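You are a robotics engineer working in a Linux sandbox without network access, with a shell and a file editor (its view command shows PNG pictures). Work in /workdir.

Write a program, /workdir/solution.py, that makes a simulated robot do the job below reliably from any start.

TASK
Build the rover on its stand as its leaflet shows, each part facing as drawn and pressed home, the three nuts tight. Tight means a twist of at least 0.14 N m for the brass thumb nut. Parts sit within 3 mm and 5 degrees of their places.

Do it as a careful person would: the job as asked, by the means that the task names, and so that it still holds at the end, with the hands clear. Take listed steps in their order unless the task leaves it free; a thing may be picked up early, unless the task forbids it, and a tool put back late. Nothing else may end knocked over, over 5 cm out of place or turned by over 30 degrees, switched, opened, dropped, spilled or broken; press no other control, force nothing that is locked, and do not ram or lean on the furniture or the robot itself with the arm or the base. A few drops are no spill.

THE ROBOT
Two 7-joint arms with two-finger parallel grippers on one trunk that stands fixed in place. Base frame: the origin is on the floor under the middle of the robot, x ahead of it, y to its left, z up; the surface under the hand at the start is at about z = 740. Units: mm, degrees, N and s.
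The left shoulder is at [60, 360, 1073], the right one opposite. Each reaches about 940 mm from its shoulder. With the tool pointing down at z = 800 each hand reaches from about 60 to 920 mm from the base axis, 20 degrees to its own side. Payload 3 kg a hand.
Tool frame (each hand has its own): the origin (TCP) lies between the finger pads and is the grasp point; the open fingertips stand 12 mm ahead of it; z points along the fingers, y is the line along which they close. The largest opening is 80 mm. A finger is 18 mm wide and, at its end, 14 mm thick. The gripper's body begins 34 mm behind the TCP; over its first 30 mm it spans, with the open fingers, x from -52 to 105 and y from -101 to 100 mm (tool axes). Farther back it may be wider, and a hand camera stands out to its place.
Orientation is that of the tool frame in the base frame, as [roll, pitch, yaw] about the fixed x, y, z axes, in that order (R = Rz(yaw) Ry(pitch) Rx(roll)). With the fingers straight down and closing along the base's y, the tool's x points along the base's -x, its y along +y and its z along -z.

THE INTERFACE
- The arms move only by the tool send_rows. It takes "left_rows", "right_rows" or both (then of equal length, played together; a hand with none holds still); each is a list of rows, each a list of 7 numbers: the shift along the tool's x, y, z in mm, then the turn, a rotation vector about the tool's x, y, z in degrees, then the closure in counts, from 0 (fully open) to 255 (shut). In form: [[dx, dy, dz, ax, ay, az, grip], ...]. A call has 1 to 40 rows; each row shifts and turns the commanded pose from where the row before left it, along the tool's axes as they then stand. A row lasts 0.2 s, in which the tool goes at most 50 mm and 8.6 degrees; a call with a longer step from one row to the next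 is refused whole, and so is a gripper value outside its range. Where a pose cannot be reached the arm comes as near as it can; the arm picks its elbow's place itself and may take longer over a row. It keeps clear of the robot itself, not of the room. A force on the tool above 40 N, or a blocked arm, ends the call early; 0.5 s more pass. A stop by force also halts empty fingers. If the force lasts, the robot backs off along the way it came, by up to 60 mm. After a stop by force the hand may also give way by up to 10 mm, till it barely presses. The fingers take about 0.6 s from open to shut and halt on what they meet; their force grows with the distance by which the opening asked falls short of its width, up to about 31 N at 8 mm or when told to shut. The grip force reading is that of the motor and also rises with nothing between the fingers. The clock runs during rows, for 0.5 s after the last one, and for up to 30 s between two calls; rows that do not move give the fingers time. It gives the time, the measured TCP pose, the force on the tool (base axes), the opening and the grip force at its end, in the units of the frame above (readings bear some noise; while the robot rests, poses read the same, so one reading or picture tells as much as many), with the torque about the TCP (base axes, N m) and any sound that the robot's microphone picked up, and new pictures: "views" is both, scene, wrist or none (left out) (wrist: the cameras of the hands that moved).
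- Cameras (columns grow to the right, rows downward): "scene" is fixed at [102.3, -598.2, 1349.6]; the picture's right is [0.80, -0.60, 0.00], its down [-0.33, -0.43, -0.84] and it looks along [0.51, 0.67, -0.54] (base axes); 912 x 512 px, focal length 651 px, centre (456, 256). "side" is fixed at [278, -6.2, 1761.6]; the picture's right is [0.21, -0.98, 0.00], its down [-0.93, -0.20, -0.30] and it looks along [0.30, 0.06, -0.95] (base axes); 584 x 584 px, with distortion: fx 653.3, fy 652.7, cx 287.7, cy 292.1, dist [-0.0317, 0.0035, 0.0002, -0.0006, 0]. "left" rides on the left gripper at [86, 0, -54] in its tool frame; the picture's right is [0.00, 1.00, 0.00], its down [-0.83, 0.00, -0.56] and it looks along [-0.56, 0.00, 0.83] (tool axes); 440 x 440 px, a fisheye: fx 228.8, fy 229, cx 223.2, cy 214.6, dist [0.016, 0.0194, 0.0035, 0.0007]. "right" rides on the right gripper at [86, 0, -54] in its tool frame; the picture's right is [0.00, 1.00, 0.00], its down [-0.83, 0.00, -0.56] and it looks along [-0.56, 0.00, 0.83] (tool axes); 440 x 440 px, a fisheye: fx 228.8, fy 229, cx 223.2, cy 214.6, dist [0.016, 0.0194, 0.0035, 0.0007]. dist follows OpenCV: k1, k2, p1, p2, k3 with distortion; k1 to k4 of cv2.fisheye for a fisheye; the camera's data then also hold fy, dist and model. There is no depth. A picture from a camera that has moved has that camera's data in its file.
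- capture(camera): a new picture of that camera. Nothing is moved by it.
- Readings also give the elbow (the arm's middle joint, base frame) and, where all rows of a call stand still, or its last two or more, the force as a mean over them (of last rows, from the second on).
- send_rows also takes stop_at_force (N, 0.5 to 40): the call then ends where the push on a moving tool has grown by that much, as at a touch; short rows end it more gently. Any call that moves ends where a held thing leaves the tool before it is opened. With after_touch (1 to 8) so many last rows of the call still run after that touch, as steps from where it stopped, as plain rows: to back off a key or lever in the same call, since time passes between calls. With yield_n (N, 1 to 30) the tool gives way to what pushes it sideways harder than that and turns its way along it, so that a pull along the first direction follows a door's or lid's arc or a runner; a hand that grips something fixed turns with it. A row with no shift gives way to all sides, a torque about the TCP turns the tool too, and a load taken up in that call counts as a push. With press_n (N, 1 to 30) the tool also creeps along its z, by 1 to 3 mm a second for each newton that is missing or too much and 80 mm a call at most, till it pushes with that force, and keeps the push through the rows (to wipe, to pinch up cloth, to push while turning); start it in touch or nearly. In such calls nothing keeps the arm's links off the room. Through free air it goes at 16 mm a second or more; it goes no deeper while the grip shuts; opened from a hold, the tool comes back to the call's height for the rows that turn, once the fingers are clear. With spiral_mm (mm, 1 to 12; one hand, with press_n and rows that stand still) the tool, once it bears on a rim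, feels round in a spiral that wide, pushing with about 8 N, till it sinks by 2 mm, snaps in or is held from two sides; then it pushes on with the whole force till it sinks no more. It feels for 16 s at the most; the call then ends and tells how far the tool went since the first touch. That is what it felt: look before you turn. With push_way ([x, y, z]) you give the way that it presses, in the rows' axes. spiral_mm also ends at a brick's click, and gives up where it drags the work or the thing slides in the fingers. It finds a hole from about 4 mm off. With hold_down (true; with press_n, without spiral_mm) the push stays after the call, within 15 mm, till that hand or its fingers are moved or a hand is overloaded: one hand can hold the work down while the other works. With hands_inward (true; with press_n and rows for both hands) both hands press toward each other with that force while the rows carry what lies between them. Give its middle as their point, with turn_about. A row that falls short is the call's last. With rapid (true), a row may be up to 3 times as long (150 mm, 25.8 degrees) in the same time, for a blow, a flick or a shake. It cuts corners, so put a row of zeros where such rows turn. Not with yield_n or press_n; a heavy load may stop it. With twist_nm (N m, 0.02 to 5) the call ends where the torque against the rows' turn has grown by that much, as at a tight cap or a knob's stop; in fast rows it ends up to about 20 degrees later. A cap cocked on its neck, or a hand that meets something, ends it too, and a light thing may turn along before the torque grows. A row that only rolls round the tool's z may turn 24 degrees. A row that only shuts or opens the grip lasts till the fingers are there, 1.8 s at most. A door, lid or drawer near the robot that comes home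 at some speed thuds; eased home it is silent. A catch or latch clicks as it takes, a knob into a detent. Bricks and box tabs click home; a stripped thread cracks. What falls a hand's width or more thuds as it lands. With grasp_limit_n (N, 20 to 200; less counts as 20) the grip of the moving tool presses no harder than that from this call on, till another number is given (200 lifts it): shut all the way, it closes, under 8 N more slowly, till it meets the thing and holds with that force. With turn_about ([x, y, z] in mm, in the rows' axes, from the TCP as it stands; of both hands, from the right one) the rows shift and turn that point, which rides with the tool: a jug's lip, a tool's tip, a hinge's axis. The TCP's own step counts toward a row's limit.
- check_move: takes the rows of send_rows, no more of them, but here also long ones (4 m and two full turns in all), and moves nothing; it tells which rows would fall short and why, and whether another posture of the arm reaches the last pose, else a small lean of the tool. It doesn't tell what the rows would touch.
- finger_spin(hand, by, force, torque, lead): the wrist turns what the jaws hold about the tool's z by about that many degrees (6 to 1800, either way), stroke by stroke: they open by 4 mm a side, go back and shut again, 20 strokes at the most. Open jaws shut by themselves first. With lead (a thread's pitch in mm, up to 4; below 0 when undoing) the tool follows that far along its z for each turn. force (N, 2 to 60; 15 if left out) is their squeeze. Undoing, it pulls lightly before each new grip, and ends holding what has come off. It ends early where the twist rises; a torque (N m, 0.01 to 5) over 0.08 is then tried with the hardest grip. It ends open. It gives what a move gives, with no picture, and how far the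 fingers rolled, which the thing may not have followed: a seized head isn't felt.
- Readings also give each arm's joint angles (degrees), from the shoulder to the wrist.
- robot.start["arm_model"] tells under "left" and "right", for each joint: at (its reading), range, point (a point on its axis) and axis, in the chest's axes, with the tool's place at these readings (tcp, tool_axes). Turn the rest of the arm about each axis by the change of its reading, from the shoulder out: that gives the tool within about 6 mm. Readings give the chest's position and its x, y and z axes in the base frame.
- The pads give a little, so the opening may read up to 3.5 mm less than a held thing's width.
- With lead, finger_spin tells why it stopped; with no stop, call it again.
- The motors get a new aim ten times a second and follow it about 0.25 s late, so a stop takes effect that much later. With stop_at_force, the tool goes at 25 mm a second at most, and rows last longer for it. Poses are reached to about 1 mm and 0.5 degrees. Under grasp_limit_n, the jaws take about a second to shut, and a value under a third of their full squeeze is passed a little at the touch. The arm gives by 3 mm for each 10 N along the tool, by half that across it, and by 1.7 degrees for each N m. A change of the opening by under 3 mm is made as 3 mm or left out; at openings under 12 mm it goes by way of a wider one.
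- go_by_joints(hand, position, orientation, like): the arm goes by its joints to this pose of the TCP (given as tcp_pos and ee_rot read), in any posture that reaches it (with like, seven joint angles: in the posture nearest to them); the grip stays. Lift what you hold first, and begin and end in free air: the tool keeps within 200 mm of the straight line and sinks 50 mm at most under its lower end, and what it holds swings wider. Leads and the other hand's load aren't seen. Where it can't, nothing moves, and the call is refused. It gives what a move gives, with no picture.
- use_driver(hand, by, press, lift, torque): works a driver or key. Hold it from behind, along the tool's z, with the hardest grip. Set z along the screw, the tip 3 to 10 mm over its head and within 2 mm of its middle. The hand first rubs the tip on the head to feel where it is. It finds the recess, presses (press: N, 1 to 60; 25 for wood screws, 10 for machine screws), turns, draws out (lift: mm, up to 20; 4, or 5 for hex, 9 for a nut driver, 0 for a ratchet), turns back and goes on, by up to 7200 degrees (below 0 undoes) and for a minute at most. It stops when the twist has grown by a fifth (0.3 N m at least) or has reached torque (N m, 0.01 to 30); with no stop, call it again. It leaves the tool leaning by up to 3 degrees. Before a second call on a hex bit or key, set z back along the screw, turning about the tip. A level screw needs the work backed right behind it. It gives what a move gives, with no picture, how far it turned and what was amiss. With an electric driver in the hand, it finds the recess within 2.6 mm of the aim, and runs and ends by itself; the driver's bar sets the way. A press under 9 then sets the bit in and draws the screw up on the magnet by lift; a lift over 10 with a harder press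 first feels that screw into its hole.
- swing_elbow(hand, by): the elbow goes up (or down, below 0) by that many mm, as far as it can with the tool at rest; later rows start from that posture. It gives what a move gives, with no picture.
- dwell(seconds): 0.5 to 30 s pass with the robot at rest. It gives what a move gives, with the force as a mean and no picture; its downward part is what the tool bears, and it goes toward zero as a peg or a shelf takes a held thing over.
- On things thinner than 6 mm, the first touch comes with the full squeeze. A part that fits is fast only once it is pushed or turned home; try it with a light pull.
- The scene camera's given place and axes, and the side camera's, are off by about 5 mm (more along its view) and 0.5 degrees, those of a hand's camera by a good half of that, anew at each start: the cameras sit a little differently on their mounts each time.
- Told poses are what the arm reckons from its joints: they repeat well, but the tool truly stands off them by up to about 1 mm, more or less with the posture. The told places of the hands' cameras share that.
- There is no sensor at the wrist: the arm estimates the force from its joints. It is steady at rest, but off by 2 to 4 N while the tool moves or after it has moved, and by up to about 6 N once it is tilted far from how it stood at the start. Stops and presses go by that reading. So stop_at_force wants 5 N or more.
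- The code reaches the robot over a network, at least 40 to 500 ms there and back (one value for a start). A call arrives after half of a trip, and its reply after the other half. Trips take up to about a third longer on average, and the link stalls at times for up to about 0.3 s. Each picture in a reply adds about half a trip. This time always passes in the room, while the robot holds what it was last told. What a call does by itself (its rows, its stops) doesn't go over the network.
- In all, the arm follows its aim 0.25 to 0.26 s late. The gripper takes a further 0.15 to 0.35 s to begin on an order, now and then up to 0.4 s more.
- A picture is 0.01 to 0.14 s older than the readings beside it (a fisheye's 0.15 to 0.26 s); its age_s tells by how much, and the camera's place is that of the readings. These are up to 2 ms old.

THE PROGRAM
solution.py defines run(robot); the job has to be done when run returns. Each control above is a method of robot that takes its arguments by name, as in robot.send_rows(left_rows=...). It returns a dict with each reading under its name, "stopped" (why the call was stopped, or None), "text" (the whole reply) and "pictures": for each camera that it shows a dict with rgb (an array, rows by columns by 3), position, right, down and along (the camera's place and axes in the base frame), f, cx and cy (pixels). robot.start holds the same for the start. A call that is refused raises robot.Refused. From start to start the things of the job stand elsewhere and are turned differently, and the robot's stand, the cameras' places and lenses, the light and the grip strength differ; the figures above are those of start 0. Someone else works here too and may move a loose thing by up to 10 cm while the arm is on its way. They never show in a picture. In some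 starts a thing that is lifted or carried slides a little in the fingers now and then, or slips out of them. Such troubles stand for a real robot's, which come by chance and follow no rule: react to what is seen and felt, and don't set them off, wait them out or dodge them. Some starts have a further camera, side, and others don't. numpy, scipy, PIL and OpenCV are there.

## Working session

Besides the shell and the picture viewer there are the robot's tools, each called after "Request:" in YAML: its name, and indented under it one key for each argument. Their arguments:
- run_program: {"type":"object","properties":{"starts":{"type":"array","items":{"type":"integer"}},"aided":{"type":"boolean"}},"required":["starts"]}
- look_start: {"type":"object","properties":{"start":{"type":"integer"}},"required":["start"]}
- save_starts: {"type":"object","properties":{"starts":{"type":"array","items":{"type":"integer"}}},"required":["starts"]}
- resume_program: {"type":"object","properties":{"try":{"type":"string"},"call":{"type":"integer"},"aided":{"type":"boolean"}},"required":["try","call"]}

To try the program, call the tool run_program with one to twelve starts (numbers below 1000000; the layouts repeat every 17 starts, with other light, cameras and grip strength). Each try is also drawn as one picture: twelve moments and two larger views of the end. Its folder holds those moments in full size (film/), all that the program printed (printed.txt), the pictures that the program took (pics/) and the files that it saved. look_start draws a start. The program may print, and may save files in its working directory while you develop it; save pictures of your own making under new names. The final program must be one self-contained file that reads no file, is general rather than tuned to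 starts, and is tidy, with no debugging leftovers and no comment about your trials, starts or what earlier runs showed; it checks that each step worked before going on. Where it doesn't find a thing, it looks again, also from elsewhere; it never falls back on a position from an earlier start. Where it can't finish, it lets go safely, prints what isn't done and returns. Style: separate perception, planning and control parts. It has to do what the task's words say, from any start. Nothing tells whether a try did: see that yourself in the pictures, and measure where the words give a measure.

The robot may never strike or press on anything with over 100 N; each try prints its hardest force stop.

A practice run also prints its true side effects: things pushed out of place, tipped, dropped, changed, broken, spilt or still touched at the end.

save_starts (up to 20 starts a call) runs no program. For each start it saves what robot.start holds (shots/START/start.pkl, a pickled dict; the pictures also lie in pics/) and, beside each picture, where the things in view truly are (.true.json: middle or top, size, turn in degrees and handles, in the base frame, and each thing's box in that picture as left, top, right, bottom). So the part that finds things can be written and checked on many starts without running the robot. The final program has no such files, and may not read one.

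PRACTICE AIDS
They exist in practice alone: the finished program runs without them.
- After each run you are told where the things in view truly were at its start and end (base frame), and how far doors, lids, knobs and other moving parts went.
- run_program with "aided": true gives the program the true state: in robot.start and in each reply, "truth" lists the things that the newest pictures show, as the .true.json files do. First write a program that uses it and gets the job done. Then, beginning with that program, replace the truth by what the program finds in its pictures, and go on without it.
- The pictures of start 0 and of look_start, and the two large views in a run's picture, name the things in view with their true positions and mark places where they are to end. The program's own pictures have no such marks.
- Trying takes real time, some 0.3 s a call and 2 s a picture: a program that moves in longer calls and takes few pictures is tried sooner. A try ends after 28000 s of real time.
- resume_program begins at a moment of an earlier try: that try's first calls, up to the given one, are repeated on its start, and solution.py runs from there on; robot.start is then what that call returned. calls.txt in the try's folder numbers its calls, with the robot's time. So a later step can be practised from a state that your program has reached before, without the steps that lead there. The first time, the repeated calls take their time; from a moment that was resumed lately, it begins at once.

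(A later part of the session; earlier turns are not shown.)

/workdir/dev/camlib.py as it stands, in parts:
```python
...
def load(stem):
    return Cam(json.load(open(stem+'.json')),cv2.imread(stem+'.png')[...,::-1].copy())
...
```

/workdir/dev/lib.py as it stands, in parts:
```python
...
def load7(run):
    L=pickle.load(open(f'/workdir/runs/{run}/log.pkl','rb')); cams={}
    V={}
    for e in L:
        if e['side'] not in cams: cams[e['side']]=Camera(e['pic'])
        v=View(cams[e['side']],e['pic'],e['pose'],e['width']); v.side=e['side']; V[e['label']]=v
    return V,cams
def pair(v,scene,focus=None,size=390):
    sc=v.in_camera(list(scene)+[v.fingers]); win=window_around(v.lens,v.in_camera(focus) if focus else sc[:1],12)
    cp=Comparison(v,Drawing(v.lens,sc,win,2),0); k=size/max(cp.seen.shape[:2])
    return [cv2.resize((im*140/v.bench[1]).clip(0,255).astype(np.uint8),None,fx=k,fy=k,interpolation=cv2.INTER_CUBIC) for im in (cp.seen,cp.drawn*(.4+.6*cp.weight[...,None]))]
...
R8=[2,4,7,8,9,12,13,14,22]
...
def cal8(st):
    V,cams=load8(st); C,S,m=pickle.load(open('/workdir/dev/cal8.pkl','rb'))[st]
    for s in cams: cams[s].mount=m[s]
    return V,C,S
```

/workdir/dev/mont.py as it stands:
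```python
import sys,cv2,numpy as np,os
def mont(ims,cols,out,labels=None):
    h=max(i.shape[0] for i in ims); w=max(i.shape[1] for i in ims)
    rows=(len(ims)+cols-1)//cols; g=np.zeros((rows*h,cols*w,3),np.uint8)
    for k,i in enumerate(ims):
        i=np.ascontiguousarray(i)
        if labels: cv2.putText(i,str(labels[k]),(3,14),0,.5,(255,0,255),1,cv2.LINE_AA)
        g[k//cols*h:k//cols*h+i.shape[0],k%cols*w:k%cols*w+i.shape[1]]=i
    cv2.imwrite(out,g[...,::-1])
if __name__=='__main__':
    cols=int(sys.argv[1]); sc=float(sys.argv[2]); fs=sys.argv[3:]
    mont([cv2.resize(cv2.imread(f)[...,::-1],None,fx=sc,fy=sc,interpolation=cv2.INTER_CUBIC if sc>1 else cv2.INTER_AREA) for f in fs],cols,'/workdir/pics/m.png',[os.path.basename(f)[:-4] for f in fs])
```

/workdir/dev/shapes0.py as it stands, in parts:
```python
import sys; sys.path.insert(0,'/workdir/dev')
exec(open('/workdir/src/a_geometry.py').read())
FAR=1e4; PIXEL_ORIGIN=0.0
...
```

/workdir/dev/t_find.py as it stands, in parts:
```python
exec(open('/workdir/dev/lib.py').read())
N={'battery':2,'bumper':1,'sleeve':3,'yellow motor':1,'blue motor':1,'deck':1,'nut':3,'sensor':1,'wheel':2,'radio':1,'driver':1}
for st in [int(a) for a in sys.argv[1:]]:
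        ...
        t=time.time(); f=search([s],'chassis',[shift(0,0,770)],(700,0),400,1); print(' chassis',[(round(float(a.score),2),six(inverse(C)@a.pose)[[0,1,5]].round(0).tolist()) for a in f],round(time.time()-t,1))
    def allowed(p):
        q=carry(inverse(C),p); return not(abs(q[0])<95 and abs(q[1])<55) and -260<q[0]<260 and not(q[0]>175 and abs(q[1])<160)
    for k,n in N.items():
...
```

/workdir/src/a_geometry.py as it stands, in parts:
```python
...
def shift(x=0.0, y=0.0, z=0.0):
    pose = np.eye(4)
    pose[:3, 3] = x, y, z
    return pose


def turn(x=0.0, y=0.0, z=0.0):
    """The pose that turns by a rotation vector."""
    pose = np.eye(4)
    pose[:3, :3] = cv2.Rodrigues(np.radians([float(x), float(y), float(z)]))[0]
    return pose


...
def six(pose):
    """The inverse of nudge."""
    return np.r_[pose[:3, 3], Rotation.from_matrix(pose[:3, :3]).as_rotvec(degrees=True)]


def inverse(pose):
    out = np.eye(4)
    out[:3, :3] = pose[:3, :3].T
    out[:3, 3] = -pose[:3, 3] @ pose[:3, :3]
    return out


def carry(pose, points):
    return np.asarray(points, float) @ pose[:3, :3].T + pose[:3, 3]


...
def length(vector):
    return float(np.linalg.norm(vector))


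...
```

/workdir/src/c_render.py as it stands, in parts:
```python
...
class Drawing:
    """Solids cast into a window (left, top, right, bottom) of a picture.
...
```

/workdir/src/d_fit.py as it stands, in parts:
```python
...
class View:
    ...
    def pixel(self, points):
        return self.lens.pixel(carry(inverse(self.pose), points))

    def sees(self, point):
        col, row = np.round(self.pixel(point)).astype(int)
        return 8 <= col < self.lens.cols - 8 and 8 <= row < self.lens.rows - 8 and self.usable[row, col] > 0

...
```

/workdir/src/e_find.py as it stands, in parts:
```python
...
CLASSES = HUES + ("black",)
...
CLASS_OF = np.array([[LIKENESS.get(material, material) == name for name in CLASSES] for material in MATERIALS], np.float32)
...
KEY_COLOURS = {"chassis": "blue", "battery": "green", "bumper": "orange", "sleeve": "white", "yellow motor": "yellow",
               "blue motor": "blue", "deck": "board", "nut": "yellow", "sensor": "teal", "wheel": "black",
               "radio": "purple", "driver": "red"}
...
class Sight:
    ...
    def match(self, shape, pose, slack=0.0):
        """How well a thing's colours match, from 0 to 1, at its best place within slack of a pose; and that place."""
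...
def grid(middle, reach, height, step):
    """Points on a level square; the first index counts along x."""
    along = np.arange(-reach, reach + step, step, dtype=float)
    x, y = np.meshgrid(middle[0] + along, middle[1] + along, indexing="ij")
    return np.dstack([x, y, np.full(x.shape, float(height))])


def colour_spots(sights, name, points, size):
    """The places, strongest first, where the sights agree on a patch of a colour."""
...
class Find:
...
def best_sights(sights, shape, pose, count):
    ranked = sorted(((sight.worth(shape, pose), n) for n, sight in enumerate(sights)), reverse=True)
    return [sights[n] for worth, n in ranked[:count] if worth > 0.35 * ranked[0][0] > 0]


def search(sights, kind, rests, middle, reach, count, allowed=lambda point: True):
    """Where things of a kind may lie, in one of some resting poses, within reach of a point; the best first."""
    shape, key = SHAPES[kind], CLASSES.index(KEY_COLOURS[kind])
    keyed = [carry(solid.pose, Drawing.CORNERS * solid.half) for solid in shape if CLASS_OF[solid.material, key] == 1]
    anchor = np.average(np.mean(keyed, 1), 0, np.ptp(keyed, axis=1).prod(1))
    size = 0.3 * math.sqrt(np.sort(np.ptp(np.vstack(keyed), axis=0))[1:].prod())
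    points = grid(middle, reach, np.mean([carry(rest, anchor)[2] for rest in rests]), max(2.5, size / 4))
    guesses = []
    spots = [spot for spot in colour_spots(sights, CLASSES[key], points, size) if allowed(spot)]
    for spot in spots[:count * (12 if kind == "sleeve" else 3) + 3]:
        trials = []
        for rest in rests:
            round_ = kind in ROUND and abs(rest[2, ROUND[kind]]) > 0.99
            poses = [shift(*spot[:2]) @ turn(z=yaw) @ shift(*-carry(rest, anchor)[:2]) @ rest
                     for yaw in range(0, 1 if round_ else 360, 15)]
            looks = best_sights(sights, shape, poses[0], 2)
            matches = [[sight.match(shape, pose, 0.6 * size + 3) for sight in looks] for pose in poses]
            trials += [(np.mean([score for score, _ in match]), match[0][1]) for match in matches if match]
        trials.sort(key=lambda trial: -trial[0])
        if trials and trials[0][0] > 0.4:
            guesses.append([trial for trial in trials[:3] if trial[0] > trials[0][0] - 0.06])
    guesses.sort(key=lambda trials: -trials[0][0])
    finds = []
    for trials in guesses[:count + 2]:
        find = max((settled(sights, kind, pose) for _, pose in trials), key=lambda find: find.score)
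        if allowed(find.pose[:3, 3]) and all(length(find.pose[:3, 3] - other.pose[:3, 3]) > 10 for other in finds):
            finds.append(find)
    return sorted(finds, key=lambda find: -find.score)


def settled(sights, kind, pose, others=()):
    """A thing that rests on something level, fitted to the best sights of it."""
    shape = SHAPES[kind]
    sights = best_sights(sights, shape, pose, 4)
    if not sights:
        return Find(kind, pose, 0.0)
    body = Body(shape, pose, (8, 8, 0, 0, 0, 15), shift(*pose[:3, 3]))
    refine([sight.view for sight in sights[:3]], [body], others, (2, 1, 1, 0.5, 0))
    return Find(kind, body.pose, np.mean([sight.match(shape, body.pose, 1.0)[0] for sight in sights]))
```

```bash
cd /workdir; python3 - <<'E'
s=open('src/e_find.py').read()
a=s.index('def search('); b=s.index('def settled(')
s=s[:a]+'''def search(sights, kind, rests, middle, reach, count, allowed=lambda point: True):
    """Where things of a kind may lie, in one of some resting poses, within reach of a point; the best first."""
    shape, key = SHAPES[kind], CLASSES.index(KEY_COLOURS[kind])
    keyed = [carry(solid.pose, Drawing.CORNERS * solid.half) for solid in shape if CLASS_OF[solid.material, key] == 1]
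    anchor = np.average(np.mean(keyed, 1), 0, np.ptp(keyed, axis=1).prod(1))
    _, width, span = np.sort(np.ptp(np.vstack(keyed), axis=0))
    size = 0.3 * math.sqrt(width * span)
    points = grid(middle, reach, np.mean([carry(rest, anchor)[2] for rest in rests]), max(2.5, size / 4))
    spots = [spot for spot in colour_spots(sights, CLASSES[key], points, size) if allowed(spot)]
    guesses = []
    for spot in spots[:count * (12 if ROUND.get(kind) == 2 else 2) + 3]:
        trials = []
        for rest in rests:
            round_ = kind in ROUND and abs(rest[2, ROUND[kind]]) > 0.99
            poses = [shift(*spot[:2]) @ turn(z=yaw) @ shift(*-carry(rest, anchor)[:2]) @ rest
                     for yaw in range(0, 1 if round_ else 360, 15)]
            looks = best_sights(sights, shape, poses[0], 2)
            matches = [[sight.match(shape, pose, 0.5 * (span - width + size) + 6) for sight in looks] for pose in poses]
            trials += [(np.mean([score for score, _ in match]), max(match, key=first)[1]) for match in matches if match]
        rivals = []
        for score, pose in sorted(trials, key=first, reverse=True):
            distinct = all(length(six(inverse(pose) @ other)[3:]) > 40 for _, other in rivals)
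            if distinct and score > max([0.4] + [other - 0.12 for other, _ in rivals]) and allowed(pose[:3, 3]):
                rivals.append((score, pose))
        guesses += [rivals[:4]] if rivals else []
    finds = []
    for rivals in sorted(guesses, key=lambda rivals: -rivals[0][0]):
        if len(finds) < count + 2 and all(length((rivals[0][1] - find.pose)[:3, 3]) > 0.5 * width + 5 for find in finds):
            finds.append(max((settled(sights, kind, pose) for _, pose in rivals), key=lambda find: find.score))
    return sorted((find for find in finds if allowed(find.pose[:3, 3])), key=lambda find: -find.score)


'''+s[b:]
s=s.replace('''    return Find(kind, body.pose, np.mean([sight.match(shape, body.pose, 1.0)[0] for sight in sights]))''','''    scores = sorted(sight.match(shape, body.pose, 1.0)[0] for sight in sights)
    return Find(kind, body.pose, np.mean(scores[len(scores) // 3:]))''')
open('src/e_find.py','w').write(s)
s=open('src/a_geometry.py').read()
s+='''

def first(pair):
    return pair[0]
'''
open('src/a_geometry.py','w').write(s)
s=open('dev/t_find.py').read()
s=s.replace("N={'battery':2,'bumper':1,'sleeve':3,'yellow motor':1,'blue motor':1,'deck':1,'nut':3,'sensor':1,'wheel':2,'radio':1,'driver':1}","N={'deck':1,'bumper':1,'yellow motor':1,'blue motor':1,'wheel':2,'battery':2,'sensor':1,'radio':1,'driver':1,'nut':3,'sleeve':3}")
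s=s.replace("q=carry(inverse(C),p); return not","q=carry(inverse(C),p); return all(length((p-f[:3,3])[:2])>r for f,r in got) and abs(q[1])<350 and not").replace("    def allowed","    got=[]\n    def allowed").replace("; o=[]","; o=[]; got+=[(a.pose,50 if k=='deck' else 33 if 'motor' in k or k=='wheel' else 20) for a in f[:n]]")
open('dev/t_find.py','w').write(s)
E
(python3 dev/t_find.py 2 4 9 12 > /tmp/a.txt &  python3 dev/t_find.py 7 8 13 14 22 > /tmp/b.txt; wait); cat /tmp/a.txt /tmp/b.txt | cut -c1-150
```

```text
2 sights 0.7
 chassis [(0.82, [-1.0, -1.0, -0.0]), (0.42, [268.0, 375.0, -156.0]), (0.0, [219.0, 534.0, -45.0])] 1.5
 chassis [(0.85, [-0.0, -1.0, -0.0])] 1.4
  deck 0.90*(0.3,-0) [0.9s]
  bumper 0.88@[ 88. 315.] [0.3s]
  yellow motor 0.90*(0.1,0) 0.48@[-89. 120.] 0.45@[143. 307.] [1.7s]
  blue motor 0.91*(0.3,-0) [0.5s]
  wheel 0.88*(0.2,0) 0.84*(2.4,177) [1.6s]
  battery 0.96*(0.2,0) 0.93*(0.3,0) [0.4s]
  sensor 0.83*(0.5,0) [0.3s]
  radio 0.86*(0.3,0) [0.5s]
  driver 0.85*(0.2,-0) [0.4s]
  nut 0.98*(0.3,-0) 0.98*(0.3,-0) 0.97*(0.2,-0) 0.67@[ 53. 309.] 0.63@[147. 309.] [0.4s]
  sleeve 0.82*(0.0,0) 0.78*(0.2,-0) 0.75*(0.2,-0) 0.70@[ 180. -211.] 0.69@[157. 194.] [0.5s]
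4 sights 0.7
 chassis [(0.46, [262.0, 359.0, -149.0]), (0.45, [238.0, 356.0, -167.0]), (0.42, [258.0, 465.0, -90.0])] 2.1
 chassis [(0.85, [-1.0, -0.0, -0.0])] 1.3
  deck 0.89*(0.6,0) [1.0s]
  bumper 0.93@[ 15. 111.] [0.6s]
  yellow motor 0.90*(0.6,-0) 0.52@[145. 311.] 0.48@[ -31. -132.] [1.6s]
  blue motor 0.92*(0.5,-0) [0.4s]
  wheel 0.88*(0.5,-0) 0.76*(6.6,20) 0.43@[-252.   81.] [2.1s]
  battery 0.95*(0.6,-0) 0.95*(0.7,0) [0.5s]
  sensor 0.82*(0.7,0) [0.3s]
  radio 0.78*(0.1,-0) [0.3s]
  driver 0.85*(0.5,0) [0.4s]
  nut 0.98*(0.8,0) 0.98*(0.8,-0) 0.97*(0.2,0) 0.66@[ 48. 311.] 0.66@[149. 311.] [0.4s]
  sleeve 0.81*(0.2,-0) 0.81*(0.3,0) 0.77*(0.5,-0) 0.67@[ 170. -203.] 0.66@[161. 137.] [0.5s]
9 sights 0.7
 chassis [(0.84, [-1.0, 1.0, 0.0]), (0.46, [-287.0, 112.0, 60.0]), (0.44, [257.0, 346.0, -162.0])] 1.8
 chassis [(0.85, [-1.0, -2.0, -0.0]), (0.46, [-286.0, 29.0, 73.0])] 1.5
  deck 0.87*(0.1,0) [1.5s]
  bumper 0.98@[ -1. 175.] [0.5s]
  yellow motor 0.91*(0.6,0) 0.52@[-128. -175.] 0.47@[-235.  311.] [1.5s]
  blue motor 0.89*(0.7,0) [0.4s]
  wheel 0.91*(1.3,-0) 0.87*(2.3,-0) [1.7s]
  battery 0.96*(0.2,0) 0.96*(0.2,0) [1.0s]
  sensor 0.84*(1.0,0) [0.4s]
  radio 0.84*(1.1,-1) [0.4s]
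  driver 0.84*(0.7,0) [0.5s]
  nut 0.98*(1.1,0) 0.97*(0.6,0) 0.63@[105. 310.] 0.57@[147. 311.] 0.49@[-238.  312.] [0.4s]
  sleeve 0.76*(0.7,-0) 0.76*(0.6,0) 0.75*(0.1,0) 0.69@[171. 148.] 0.67@[166.  83.] [0.5s]
12 sights 0.7
 chassis [(0.45, [274.0, 377.0, -153.0]), (0.43, [258.0, 364.0, -164.0]), (0.39, [237.0, 504.0, -29.0])] 1.8
 chassis [(0.84, [0.0, -0.0, -0.0])] 1.4
  deck 0.90*(0.4,-0) [1.0s]
  bumper 0.93@[-171. -113.] [0.4s]
  yellow motor 0.90*(0.3,-0) 0.51@[-129.  172.] 0.49@[143. 308.] [1.6s]
  blue motor 0.89*(0.6,-0) [0.4s]
  wheel 0.93*(0.7,0) 0.89*(0.7,-1) [1.8s]
  battery 0.96*(0.1,-0) 0.93*(0.2,0) [0.4s]
  sensor 0.83*(0.5,0) [0.5s]
  radio 0.88*(0.2,-0) [0.3s]
  driver 0.83*(0.5,0) [0.3s]
  nut 0.98*(0.2,-0) 0.97*(0.3,0) 0.96*(0.1,0) 0.67@[107. 311.] 0.63@[149. 312.] [0.3s]
  sleeve 0.84*(0.5,-0) 0.80*(0.5,0) 0.76*(0.2,0) 0.69@[174. 193.] 0.67@[167. 127.] [0.5s]
7 sights 0.8
 chassis [(0.45, [267.0, 375.0, -153.0]), (0.43, [246.0, 370.0, -155.0]), (0.42, [267.0, 474.0, -89.0])] 1.7
 chassis [(0.85, [-0.0, 0.0, -0.0])] 1.2
  deck 0.89*(0.5,-0) [0.9s]
  bumper 0.95@[  17. -111.] [0.4s]
  yellow motor 0.88*(0.4,0) 0.49@[144. 307.] 0.47@[ 145. -154.] [1.7s]
  blue motor 0.88*(0.5,0) [0.4s]
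  wheel 0.94*(0.4,0) 0.88*(1.4,-4) 0.74@[-260. -290.] [1.7s]
  battery 0.95*(0.6,0) 0.94*(0.3,0) [0.4s]
  sensor 0.85*(0.6,0) [0.3s]
  radio 0.81*(0.2,0) [0.2s]
  driver 0.86*(1.4,0) [0.3s]
  nut 0.97*(0.1,-0) 0.96*(0.1,-0) 0.95*(0.3,0) 0.65@[ 51. 309.] 0.62@[149. 310.] [0.3s]
  sleeve 0.76*(0.2,0) 0.75*(0.1,0) 0.68*(0.4,-0) 0.64@[-260. -227.] 0.00@[-243.  340.] [0.4s]
8 sights 0.7
 chassis [(0.84, [-1.0, -1.0, 0.0]), (0.49, [258.0, 347.0, -163.0])] 1.4
 chassis [(0.86, [-0.0, -0.0, -0.0]), (0.35, [200.0, 407.0, -105.0])] 1.1
  deck 0.84*(1.0,-0) [1.0s]
  bumper 0.95@[ 11. 315.] [0.3s]
  yellow motor 0.92*(0.1,0) 0.44@[-161. -263.] 0.44@[ 125. -293.] [1.4s]
  blue motor 0.89*(0.8,-0) [0.4s]
  wheel 0.90*(1.0,-1) 0.88*(0.5,0) 0.13@[-254. -220.] 0.00@[-256. -283.] [1.6s]
  battery 0.96*(0.2,-0) 0.96*(0.6,-0) [0.4s]
  sensor 0.89*(0.3,-0) [0.3s]
  radio 0.85*(0.1,0) [0.3s]
  driver 0.78*(0.6,0) [0.3s]
  nut 0.97*(0.8,-0) 0.96*(1.1,-0) 0.96*(0.3,0) 0.65@[ 48. 308.] 0.62@[-27. 309.] [0.4s]
  sleeve 0.80*(0.3,-0) 0.77*(0.6,-0) 0.67@[173. 139.] 0.65@[-231.  190.] 0.64*(0.3,-0) [0.5s]
13 sights 0.7
 chassis [(0.84, [0.0, -0.0, 0.0]), (0.5, [257.0, 349.0, -162.0])] 1.0
 chassis [(0.83, [-1.0, -0.0, -0.0]), (0.42, [-275.0, -14.0, 106.0]), (0.0, [219.0, 355.0, -120.0])] 1.4
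  deck 0.84*(0.6,0) [0.9s]
  bumper 0.95@[-198. -246.] [0.2s]
  yellow motor 0.92*(0.8,-0) 0.52@[ -29. -188.] 0.42@[130. 309.] [1.6s]
  blue motor 0.88*(0.3,1) [0.4s]
  wheel 0.89*(3.1,-4) 0.88*(1.6,0) 0.08@[-246. -230.] 0.00@[-256. -281.] [1.7s]
  battery 0.95*(1.0,0) 0.93*(0.7,-0) [0.5s]
  sensor 0.83*(1.5,-0) [0.5s]
  radio 0.86*(0.8,1) [0.3s]
  driver 0.83*(0.4,-0) [0.3s]
  nut 0.98*(0.8,0) 0.98*(0.9,-0) 0.97*(0.7,0) 0.64@[ 86. 311.] 0.61@[  2. 310.] [0.4s]
  sleeve 0.82*(0.2,0) 0.75*(0.6,0) 0.68@[-230.  342.] 0.68*(0.0,0) 0.68@[173. -81.] [0.5s]
14 sights 0.7
 chassis [(0.84, [0.0, -0.0, 0.0]), (0.48, [-60.0, -20.0, -104.0]), (0.46, [262.0, 371.0, -154.0])] 2.0
 chassis [(0.84, [-0.0, 0.0, -0.0]), (0.46, [-45.0, -37.0, -121.0])] 1.8
  deck 0.86*(0.7,0) [1.0s]
  bumper 0.85@[-201.  156.] [0.6s]
  yellow motor 0.89*(1.0,-0) 0.51@[ -47. -126.] 0.49@[143. 308.] [2.0s]
  blue motor 0.90*(0.7,0) [0.4s]
  wheel 0.92*(0.7,180) 0.83*(2.0,175) 0.75@[-259. -289.] [1.6s]
  battery 0.94*(0.4,-0) 0.91*(0.4,-0) [0.7s]
  sensor 0.87*(0.3,-0) [0.3s]
  radio 0.87*(1.0,0) [0.3s]
  driver 0.83*(1.0,-0) [0.3s]
  nut 0.98*(0.3,0) 0.97*(0.1,-0) 0.95*(0.1,0) 0.67@[116. 309.] 0.59@[151. 309.] [0.4s]
  sleeve 0.76*(0.6,0) 0.75*(0.4,-0) 0.69*(0.4,-0) 0.67@[171. 136.] 0.65@[172. -81.] [0.5s]
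22 sights 0.7
 chassis [(0.45, [267.0, 376.0, -153.0]), (0.43, [234.0, 505.0, -32.0]), (0.0, [164.0, -187.0, -105.0])] 1.6
 chassis [(0.86, [-1.0, -1.0, -0.0])] 1.4
  deck 0.90*(0.2,0) [0.9s]
  bumper 0.95@[ 61. 130.] [0.4s]
  yellow motor 0.89*(0.4,-0) 0.51@[140. 308.] 0.48@[-124. -170.] [1.7s]
  blue motor 0.89*(0.1,1) [0.3s]
  wheel 0.93*(0.7,0) 0.54*(10.6,153) 0.47@[-246. -137.] [1.6s]
  battery 0.96*(0.6,0) 0.96*(0.7,0) [0.5s]
  sensor 0.91*(0.2,0) [0.3s]
  radio 0.73*(0.0,-1) [0.2s]
  driver 0.84*(0.6,-0) [0.6s]
  nut 0.98*(0.1,-0) 0.96*(0.7,-0) 0.96*(0.7,-0) 0.68@[107. 310.] 0.62@[149. 310.] [0.3s]
  sleeve 0.83*(0.1,0) 0.82*(0.3,0) 0.67@[174. 138.] 0.67@[-231.  191.] 0.00@[-245.  341.] [0.4s]
```

```bash
cd /workdir; cat > dev/t_w.py <<'E'
exec(open('/workdir/dev/lib.py').read())
ims=[]
for st in R8:
    V,C,S=cal8(st); T=pickle.load(open(f'/workdir/dev/true8_{st}.pkl','rb'))
    for v in V:
        for k,p in T:
            if k=='wheel' and v.sees(p[:3,3]) and length(v.pose[:3,3]-p[:3,3])<165 and len(ims)<10:
                c,r=v.pixel(p[:3,3]-(0,0,10)).astype(int); im=cv2.getRectSubPix(v.image,(130,130),(float(c),float(r))); ims.append(cv2.resize((im*140/v.bench[1]).clip(0,255).astype(np.uint8),None,fx=2.6,fy=2.6,interpolation=cv2.INTER_CUBIC))
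V,cams=load7('007_start0'); print(list(V))
for l,v in V.items():
    if 'wheel' in l: ims.append(cv2.resize(v.image.astype(np.uint8),(338,338)))
mont(ims,5,'/workdir/pics/m.png')
E
python3 dev/t_w.py
```

```text
['0 battery before', '0 battery gripped', '0 battery hover', '0 battery pressed', '0 battery after', '1 battery before', '1 battery gripped', '1 battery hover', '1 battery pressed', '1 battery after', '2 bumper before', '2 bumper gripped', '2 bumper hover', '2 bumper pressed', '2 bumper after', '3 yellow motor before', '3 yellow motor gripped', '3 yellow motor hover', '3 yellow motor pressed', '3 yellow motor after', '4 blue motor before', '4 blue motor gripped', '4 blue motor hover', '4 blue motor pressed', '4 blue motor after', '5 sleeve before', '5 sleeve gripped', '5 sleeve hover', '5 sleeve pressed', '5 sleeve after', '6 sleeve before', '6 sleeve gripped', '6 sleeve hover', '6 sleeve pressed', '6 sleeve after', '7 sleeve before', '7 sleeve gripped', '7 sleeve hover', '7 sleeve pressed', '7 sleeve after', '8 deck before', '8 deck gripped', '8 deck hover', '8 deck pressed', '8 deck after', '9 nut before', '9 nut gripped', '9 nut hover', '9 nut pressed', '9 nut after', '10 nut before', '10 nut gripped', '10 nut hover', '10 nut pressed', '10 nut after', '11 nut before', '11 nut gripped', '11 nut hover', '11 nut pressed', '11 nut after', '12 sensor before', '12 sensor gripped', '12 sensor hover', '12 sensor pressed', '12 sensor after', '13 driver before', '13 driver gripped', '13 driver hover', '13 driver pressed', '13 driver after', '14 radio before', '14 radio gripped', '14 radio hover', '14 radio pressed', '14 radio after', 'right wheel before', 'right wheel gripped', 'right wheel hover', 'right wheel pressed', 'right wheel after', 'left wheel before', 'left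 wheel gripped', 'left wheel hover', 'left wheel pressed', 'left wheel after']
```

View /workdir/pics/m.png

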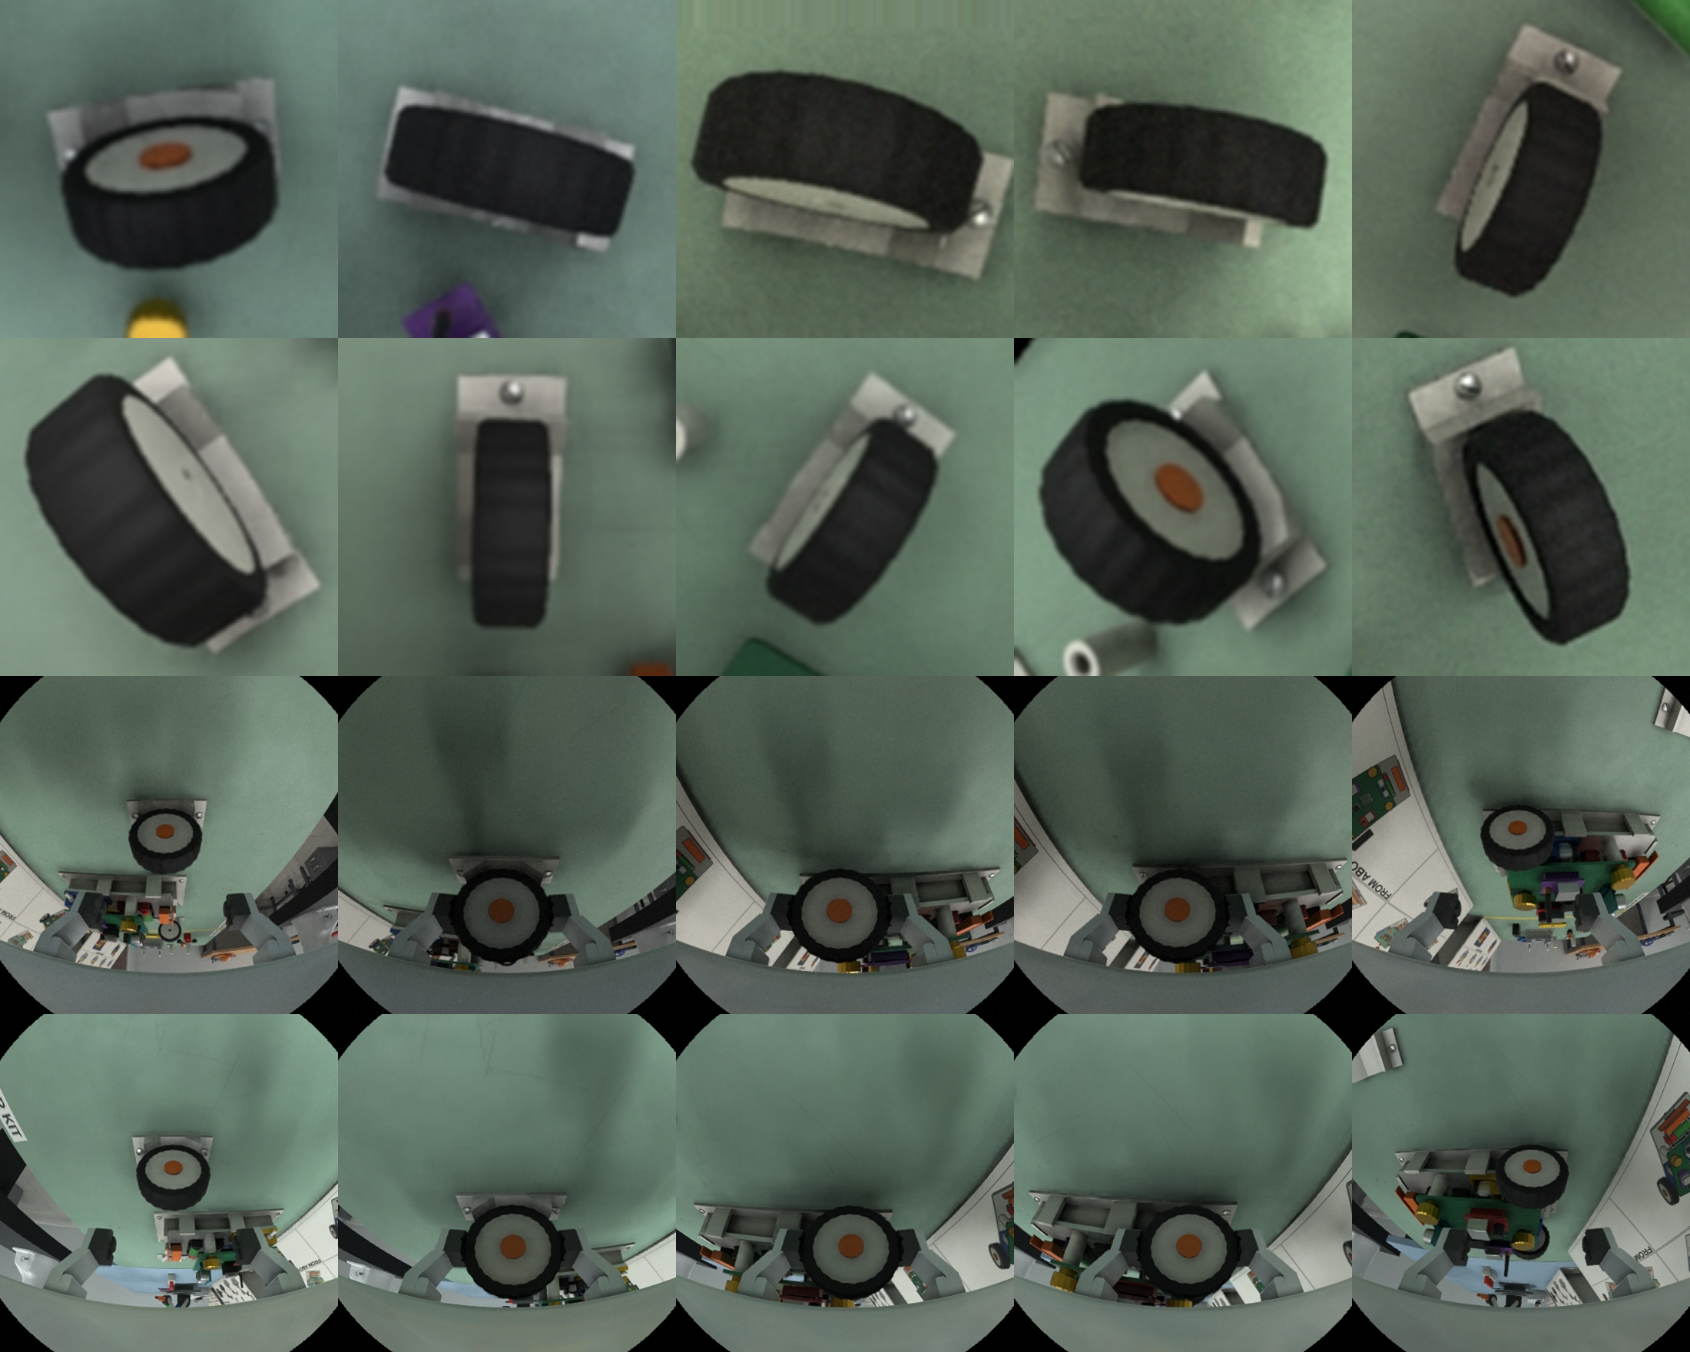

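```bash
cd /workdir; cat runs/007_start0/printed.txt | cut -c1-175 | grep -v "^ *$" | grep -E "==|down|press|spiral|touch" | head -90; sed -n '1,200p' runs/007_start0/solution.py | grep -n -i -A22 "def wheel" | cut -c1-260
```

```text
== 0 battery left
  down: t=28 off=[-0.5 -0.1  2.9] F=[-2.2  0.  -1.5] T=[-0.1  -0.16  0.25] w=12.9 g=31.7 stop=stopped in row 5 (left hand): the force on the tool changed by as much as was ask
  press: t=30 off=[ 0.4 -0.7 -2.2] F=[-11.7   5.7  25.6] T=[0.03 0.09 0.26] w=12.9 g=31.0 stop=None | ["left joints allow a turn about the tool's z of: [170.0, -210.0]", 'hear
== 1 battery left
  down: t=56 off=[-0.2  0.1  3.8] F=[-0.2  0.3  0.9] T=[-0.05 -0.01  0.29] w=12.9 g=30.7 stop=stopped in row 5 (left hand): the force on the tool changed by as much as was ask
  press: t=58 off=[ 0.1 -0.7 -2.2] F=[-10.8   6.1  24.4] T=[-0.02 -0.02  0.36] w=12.9 g=30.6 stop=None | ["left joints allow a turn about the tool's z of: [170.0, -210.0]", 'h
== 2 bumper left
  down: t=86 off=[ 0.6  0.3 12.8] F=[-0.6 -1.7  0.7] T=[ 0.2  -0.06  0.26] w=55.2 g=31.0 stop=stopped in row 3 (left hand): the force on the tool changed by as much as was ask
  spiral: t=95 off=[-6.2 -0.6  6.9] F=[-0.9 -0.4  2.5] T=[ 0.15 -0.03  0.18] w=55.2 g=30.6 stop=stopped in row 3 (left hand): it sank and bears again, or is held from two side
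  press: t=97 off=[-6.  -0.7  5.8] F=[-10.    5.9  26.2] T=[0.27 0.08 0.2 ] w=55.2 g=31.0 stop=None | ["left joints allow a turn about the tool's z of: [90.0, -300.0]", 'heard
== 3 yellow motor left
  down: t=122 off=[1.1 0.  5.7] F=[-0.5  0.8  2.3] T=[-0.12 -0.11  0.23] w=18.5 g=31.2 stop=stopped in row 4 (left hand): the force on the tool changed by as much as was asked
  spiral: t=134 off=[-0.7  0.5 -0.3] F=[-0.5 -0.2  1.8] T=[ 0.02 -0.39  0.39] w=18.5 g=31.3 stop=stopped in row 3 (left hand): it sank and bears again, or is held from two sid
  press: t=137 off=[-0.5  0.4 -0.4] F=[-12.7   5.3  25.8] T=[ 0.08 -0.13  0.35] w=18.5 g=31.1 stop=None | ["left joints allow a turn about the tool's z of: [250.0, -110.0]"]
== 4 blue motor right
  down: t=166 off=[ 0.2 -0.1  5.1] F=[-0.6 -0.6  0.3] T=[ 0.09 -0.13 -0.11] w=18.5 g=30.6 stop=stopped in row 4 (right hand): the force on the tool changed by as much as was a
  spiral: t=175 off=[-1.5  1.1  1.2] F=[-0.8  0.5 -1.7] T=[ 0.13 -0.16 -0.14] w=18.5 g=30.9 stop=stopped in row 3 (right hand): it sank and bears again, or is held from two si
  press: t=177 off=[-0.1  0.9 -0.1] F=[-13.8  -7.1  26.6] T=[ 0.06 -0.19  0.07] w=18.5 g=30.9 stop=None | ["right joints allow a turn about the tool's z of: [100.0, -250.0]", 
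== 5 sleeve right
  down: t=200 off=[ 0.4 -0.1  0. ] F=[0.4 1.2 0.8] T=[-0.01 -0.08 -0.03] w=13.4 g=31.4 stop=None | ["right joints allow a turn about the tool's z of: [100.0, -250.0]"]
  press: t=202 off=[0.9 0.3 0. ] F=[-3.1 -2.2 10.6] T=[-0.1  -0.01 -0.02] w=13.4 g=31.1 stop=None | ["right joints allow a turn about the tool's z of: [100.0, -250.0]"]
== 6 sleeve right
  down: t=226 off=[ 0.4  0.4 36.2] F=[1.  0.8 1.1] T=[-0.04 -0.01 -0.12] w=13.2 g=30.8 stop=stopped in row 4 (right hand): the force on the tool changed by as much as was aske
  press: t=228 off=[-0.2  0.2 24.6] F=[0.3 0.6 2. ] T=[ 0.01 -0.08  0.09] w=13.2 g=31.1 stop=None | ["right joints allow a turn about the tool's z of: [110.0, -270.0]"]
== 7 sleeve left
  down: t=254 off=[ 0.1 -0.1 36. ] F=[-0.8 -0.4  2.4] T=[0.   0.02 0.22] w=13.4 g=31.4 stop=stopped in row 4 (left hand): the force on the tool changed by as much as was asked
  press: t=256 off=[ 0.  -0.2 35.7] F=[-4.   1.1  9.8] T=[0.04 0.11 0.23] w=13.4 g=31.1 stop=None | ["left joints allow a turn about the tool's z of: [260.0, -120.0]"]
== 8 deck left
  down: t=278 off=[ 0.  -0.2  9.4] F=[-2.   1.2  2.2] T=[-0.14 -0.08  0.09] w=19.3 g=30.9 stop=stopped in row 3 (left hand): the force on the tool changed by as much as was as
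  spiral: t=281 off=[-0.3 -0.4  1. ] F=[-1.   0.2 -0.2] T=[-0.18 -0.14  0.03] w=19.3 g=31.1 stop=stopped in row 3 (left hand): it sank and bears again, or is held from two sid
  press: t=283 off=[-0.2 -0.7  0.9] F=[-6.   2.8 11. ] T=[-0.12 -0.02  0.04] w=19.3 g=31.1 stop=None | ["left joints allow a turn about the tool's z of: [260.0, -110.0]", 'sto
== 9 nut right
  down: t=312 off=[-0.1 -0.2  8. ] F=[-0.7  1.   1.2] T=[ 0.16 -0.07 -0.07] w=20.7 g=30.5 stop=stopped in row 4 (right hand): the force on the tool changed by as much as was a
  spiral: t=316 off=[ 0.4 -0.1  7.9] F=[-2.   1.  -0.7] T=[-0.04 -0.31 -0.22] w=20.7 g=30.2 stop=stopped in row 3 (right hand): it sank and bears again, or is held from two si
== 10 nut right
  down: t=535 off=[-0.1 -0.1  6.1] F=[-0.8  1.8 -2.4] T=[-0.05 -0.09  0.15] w=20.4 g=31.5 stop=stopped in row 4 (right hand): the force on the tool changed by as much as was a
== 11 nut right
  down: t=722 off=[0.3 0.2 6.9] F=[ 0.   0.4 -1.1] T=[ 0.1  -0.18 -0.04] w=20.7 g=30.6 stop=stopped in row 4 (right hand): the force on the tool changed by as much as was aske
== 12 sensor left
  down: t=963 off=[-0.4  0.1  7.1] F=[0.5 1.  1.1] T=[0.1  0.04 0.21] w=43.4 g=31.1 stop=stopped in row 3 (left hand): the force on the tool changed by as much as was asked; t
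  spiral: t=970 off=[-2.8  0.1  7.1] F=[0.1 1.1 2.2] T=[-0.04  0.07  0.1 ] w=43.4 g=30.6 stop=stopped in row 3 (left hand): it sank and bears again, or is held from two sides;
  press: t=972 off=[-2.7  0.1  7. ] F=[-9.6  7.  25.9] T=[0.11 0.27 0.08] w=43.4 g=30.8 stop=None | ["left joints allow a turn about the tool's z of: [260.0, -120.0]", 'stops 
== 13 driver right
  down: t=1002 off=[0.2 0.4 5.7] F=[ 0.8  0.9 -0.8] T=[ 0.09 -0.14 -0.14] w=33.3 g=31.0 stop=stopped in row 4 (right hand): the force on the tool changed by as much as was ask
  spiral: t=1010 off=[ 0.3 -0.3  1.7] F=[-0.6  0.2  1.6] T=[ 0.   -0.2  -0.14] w=33.3 g=30.9 stop=stopped in row 3 (right hand): it sank and bears again, or is held from two s
  press: t=1012 off=[0.3 0.2 0.6] F=[-11.1  -5.   26.8] T=[-0.24  0.16 -0.16] w=33.3 g=31.3 stop=None | ["right joints allow a turn about the tool's z of: [190.0, -170.0]", 'h
== 14 radio right
  down: t=1043 off=[-0.1 -0.1  8.6] F=[1.4 3.5 1.1] T=[-0.02 -0.12 -0.06] w=32.8 g=31.4 stop=stopped in row 3 (right hand): the force on the tool changed by as much as was ask
  spiral: t=1049 off=[0.1 1.2 7.9] F=[0.2 1.2 0.2] T=[ 0.16 -0.07 -0.14] w=32.8 g=30.4 stop=stopped in row 3 (right hand): it sank and bears again, or is held from two sides; 
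  press: t=1051 off=[0.4 1.4 3.1] F=[-12.6  -5.   25.7] T=[0.   0.06 0.01] w=32.8 g=31.1 stop=None | ["right joints allow a turn about the tool's z of: [200.0, -170.0]", 'hear
== wheel right
  press: t=1080 off=[ 0.  2. -1.] F=[-12.4 -24.7   2. ] T=[ 0.19 -0.18  0.01] w=54.9 g=31.1 stop=None | ["right joints allow a turn about the tool's z of: [210.0, -150.0]", 'h
== wheel left
  spiral: t=1125 off=[-0.3 -0.3 -0.2] F=[ 1.1  9.3 -2.1] T=[0.13 0.12 0.06] w=55.2 g=31.1 stop=None | ["left joints allow a turn about the tool's z of: [150.0, -220.0]", 'the 
  press: t=1128 off=[ 0.  -1.6 -0.6] F=[-2.5 23.   0.4] T=[ 0.04  0.23 -0.01] w=55.2 g=31.2 stop=None | ["left joints allow a turn about the tool's z of: [150.0, -220.0]", 'he
```

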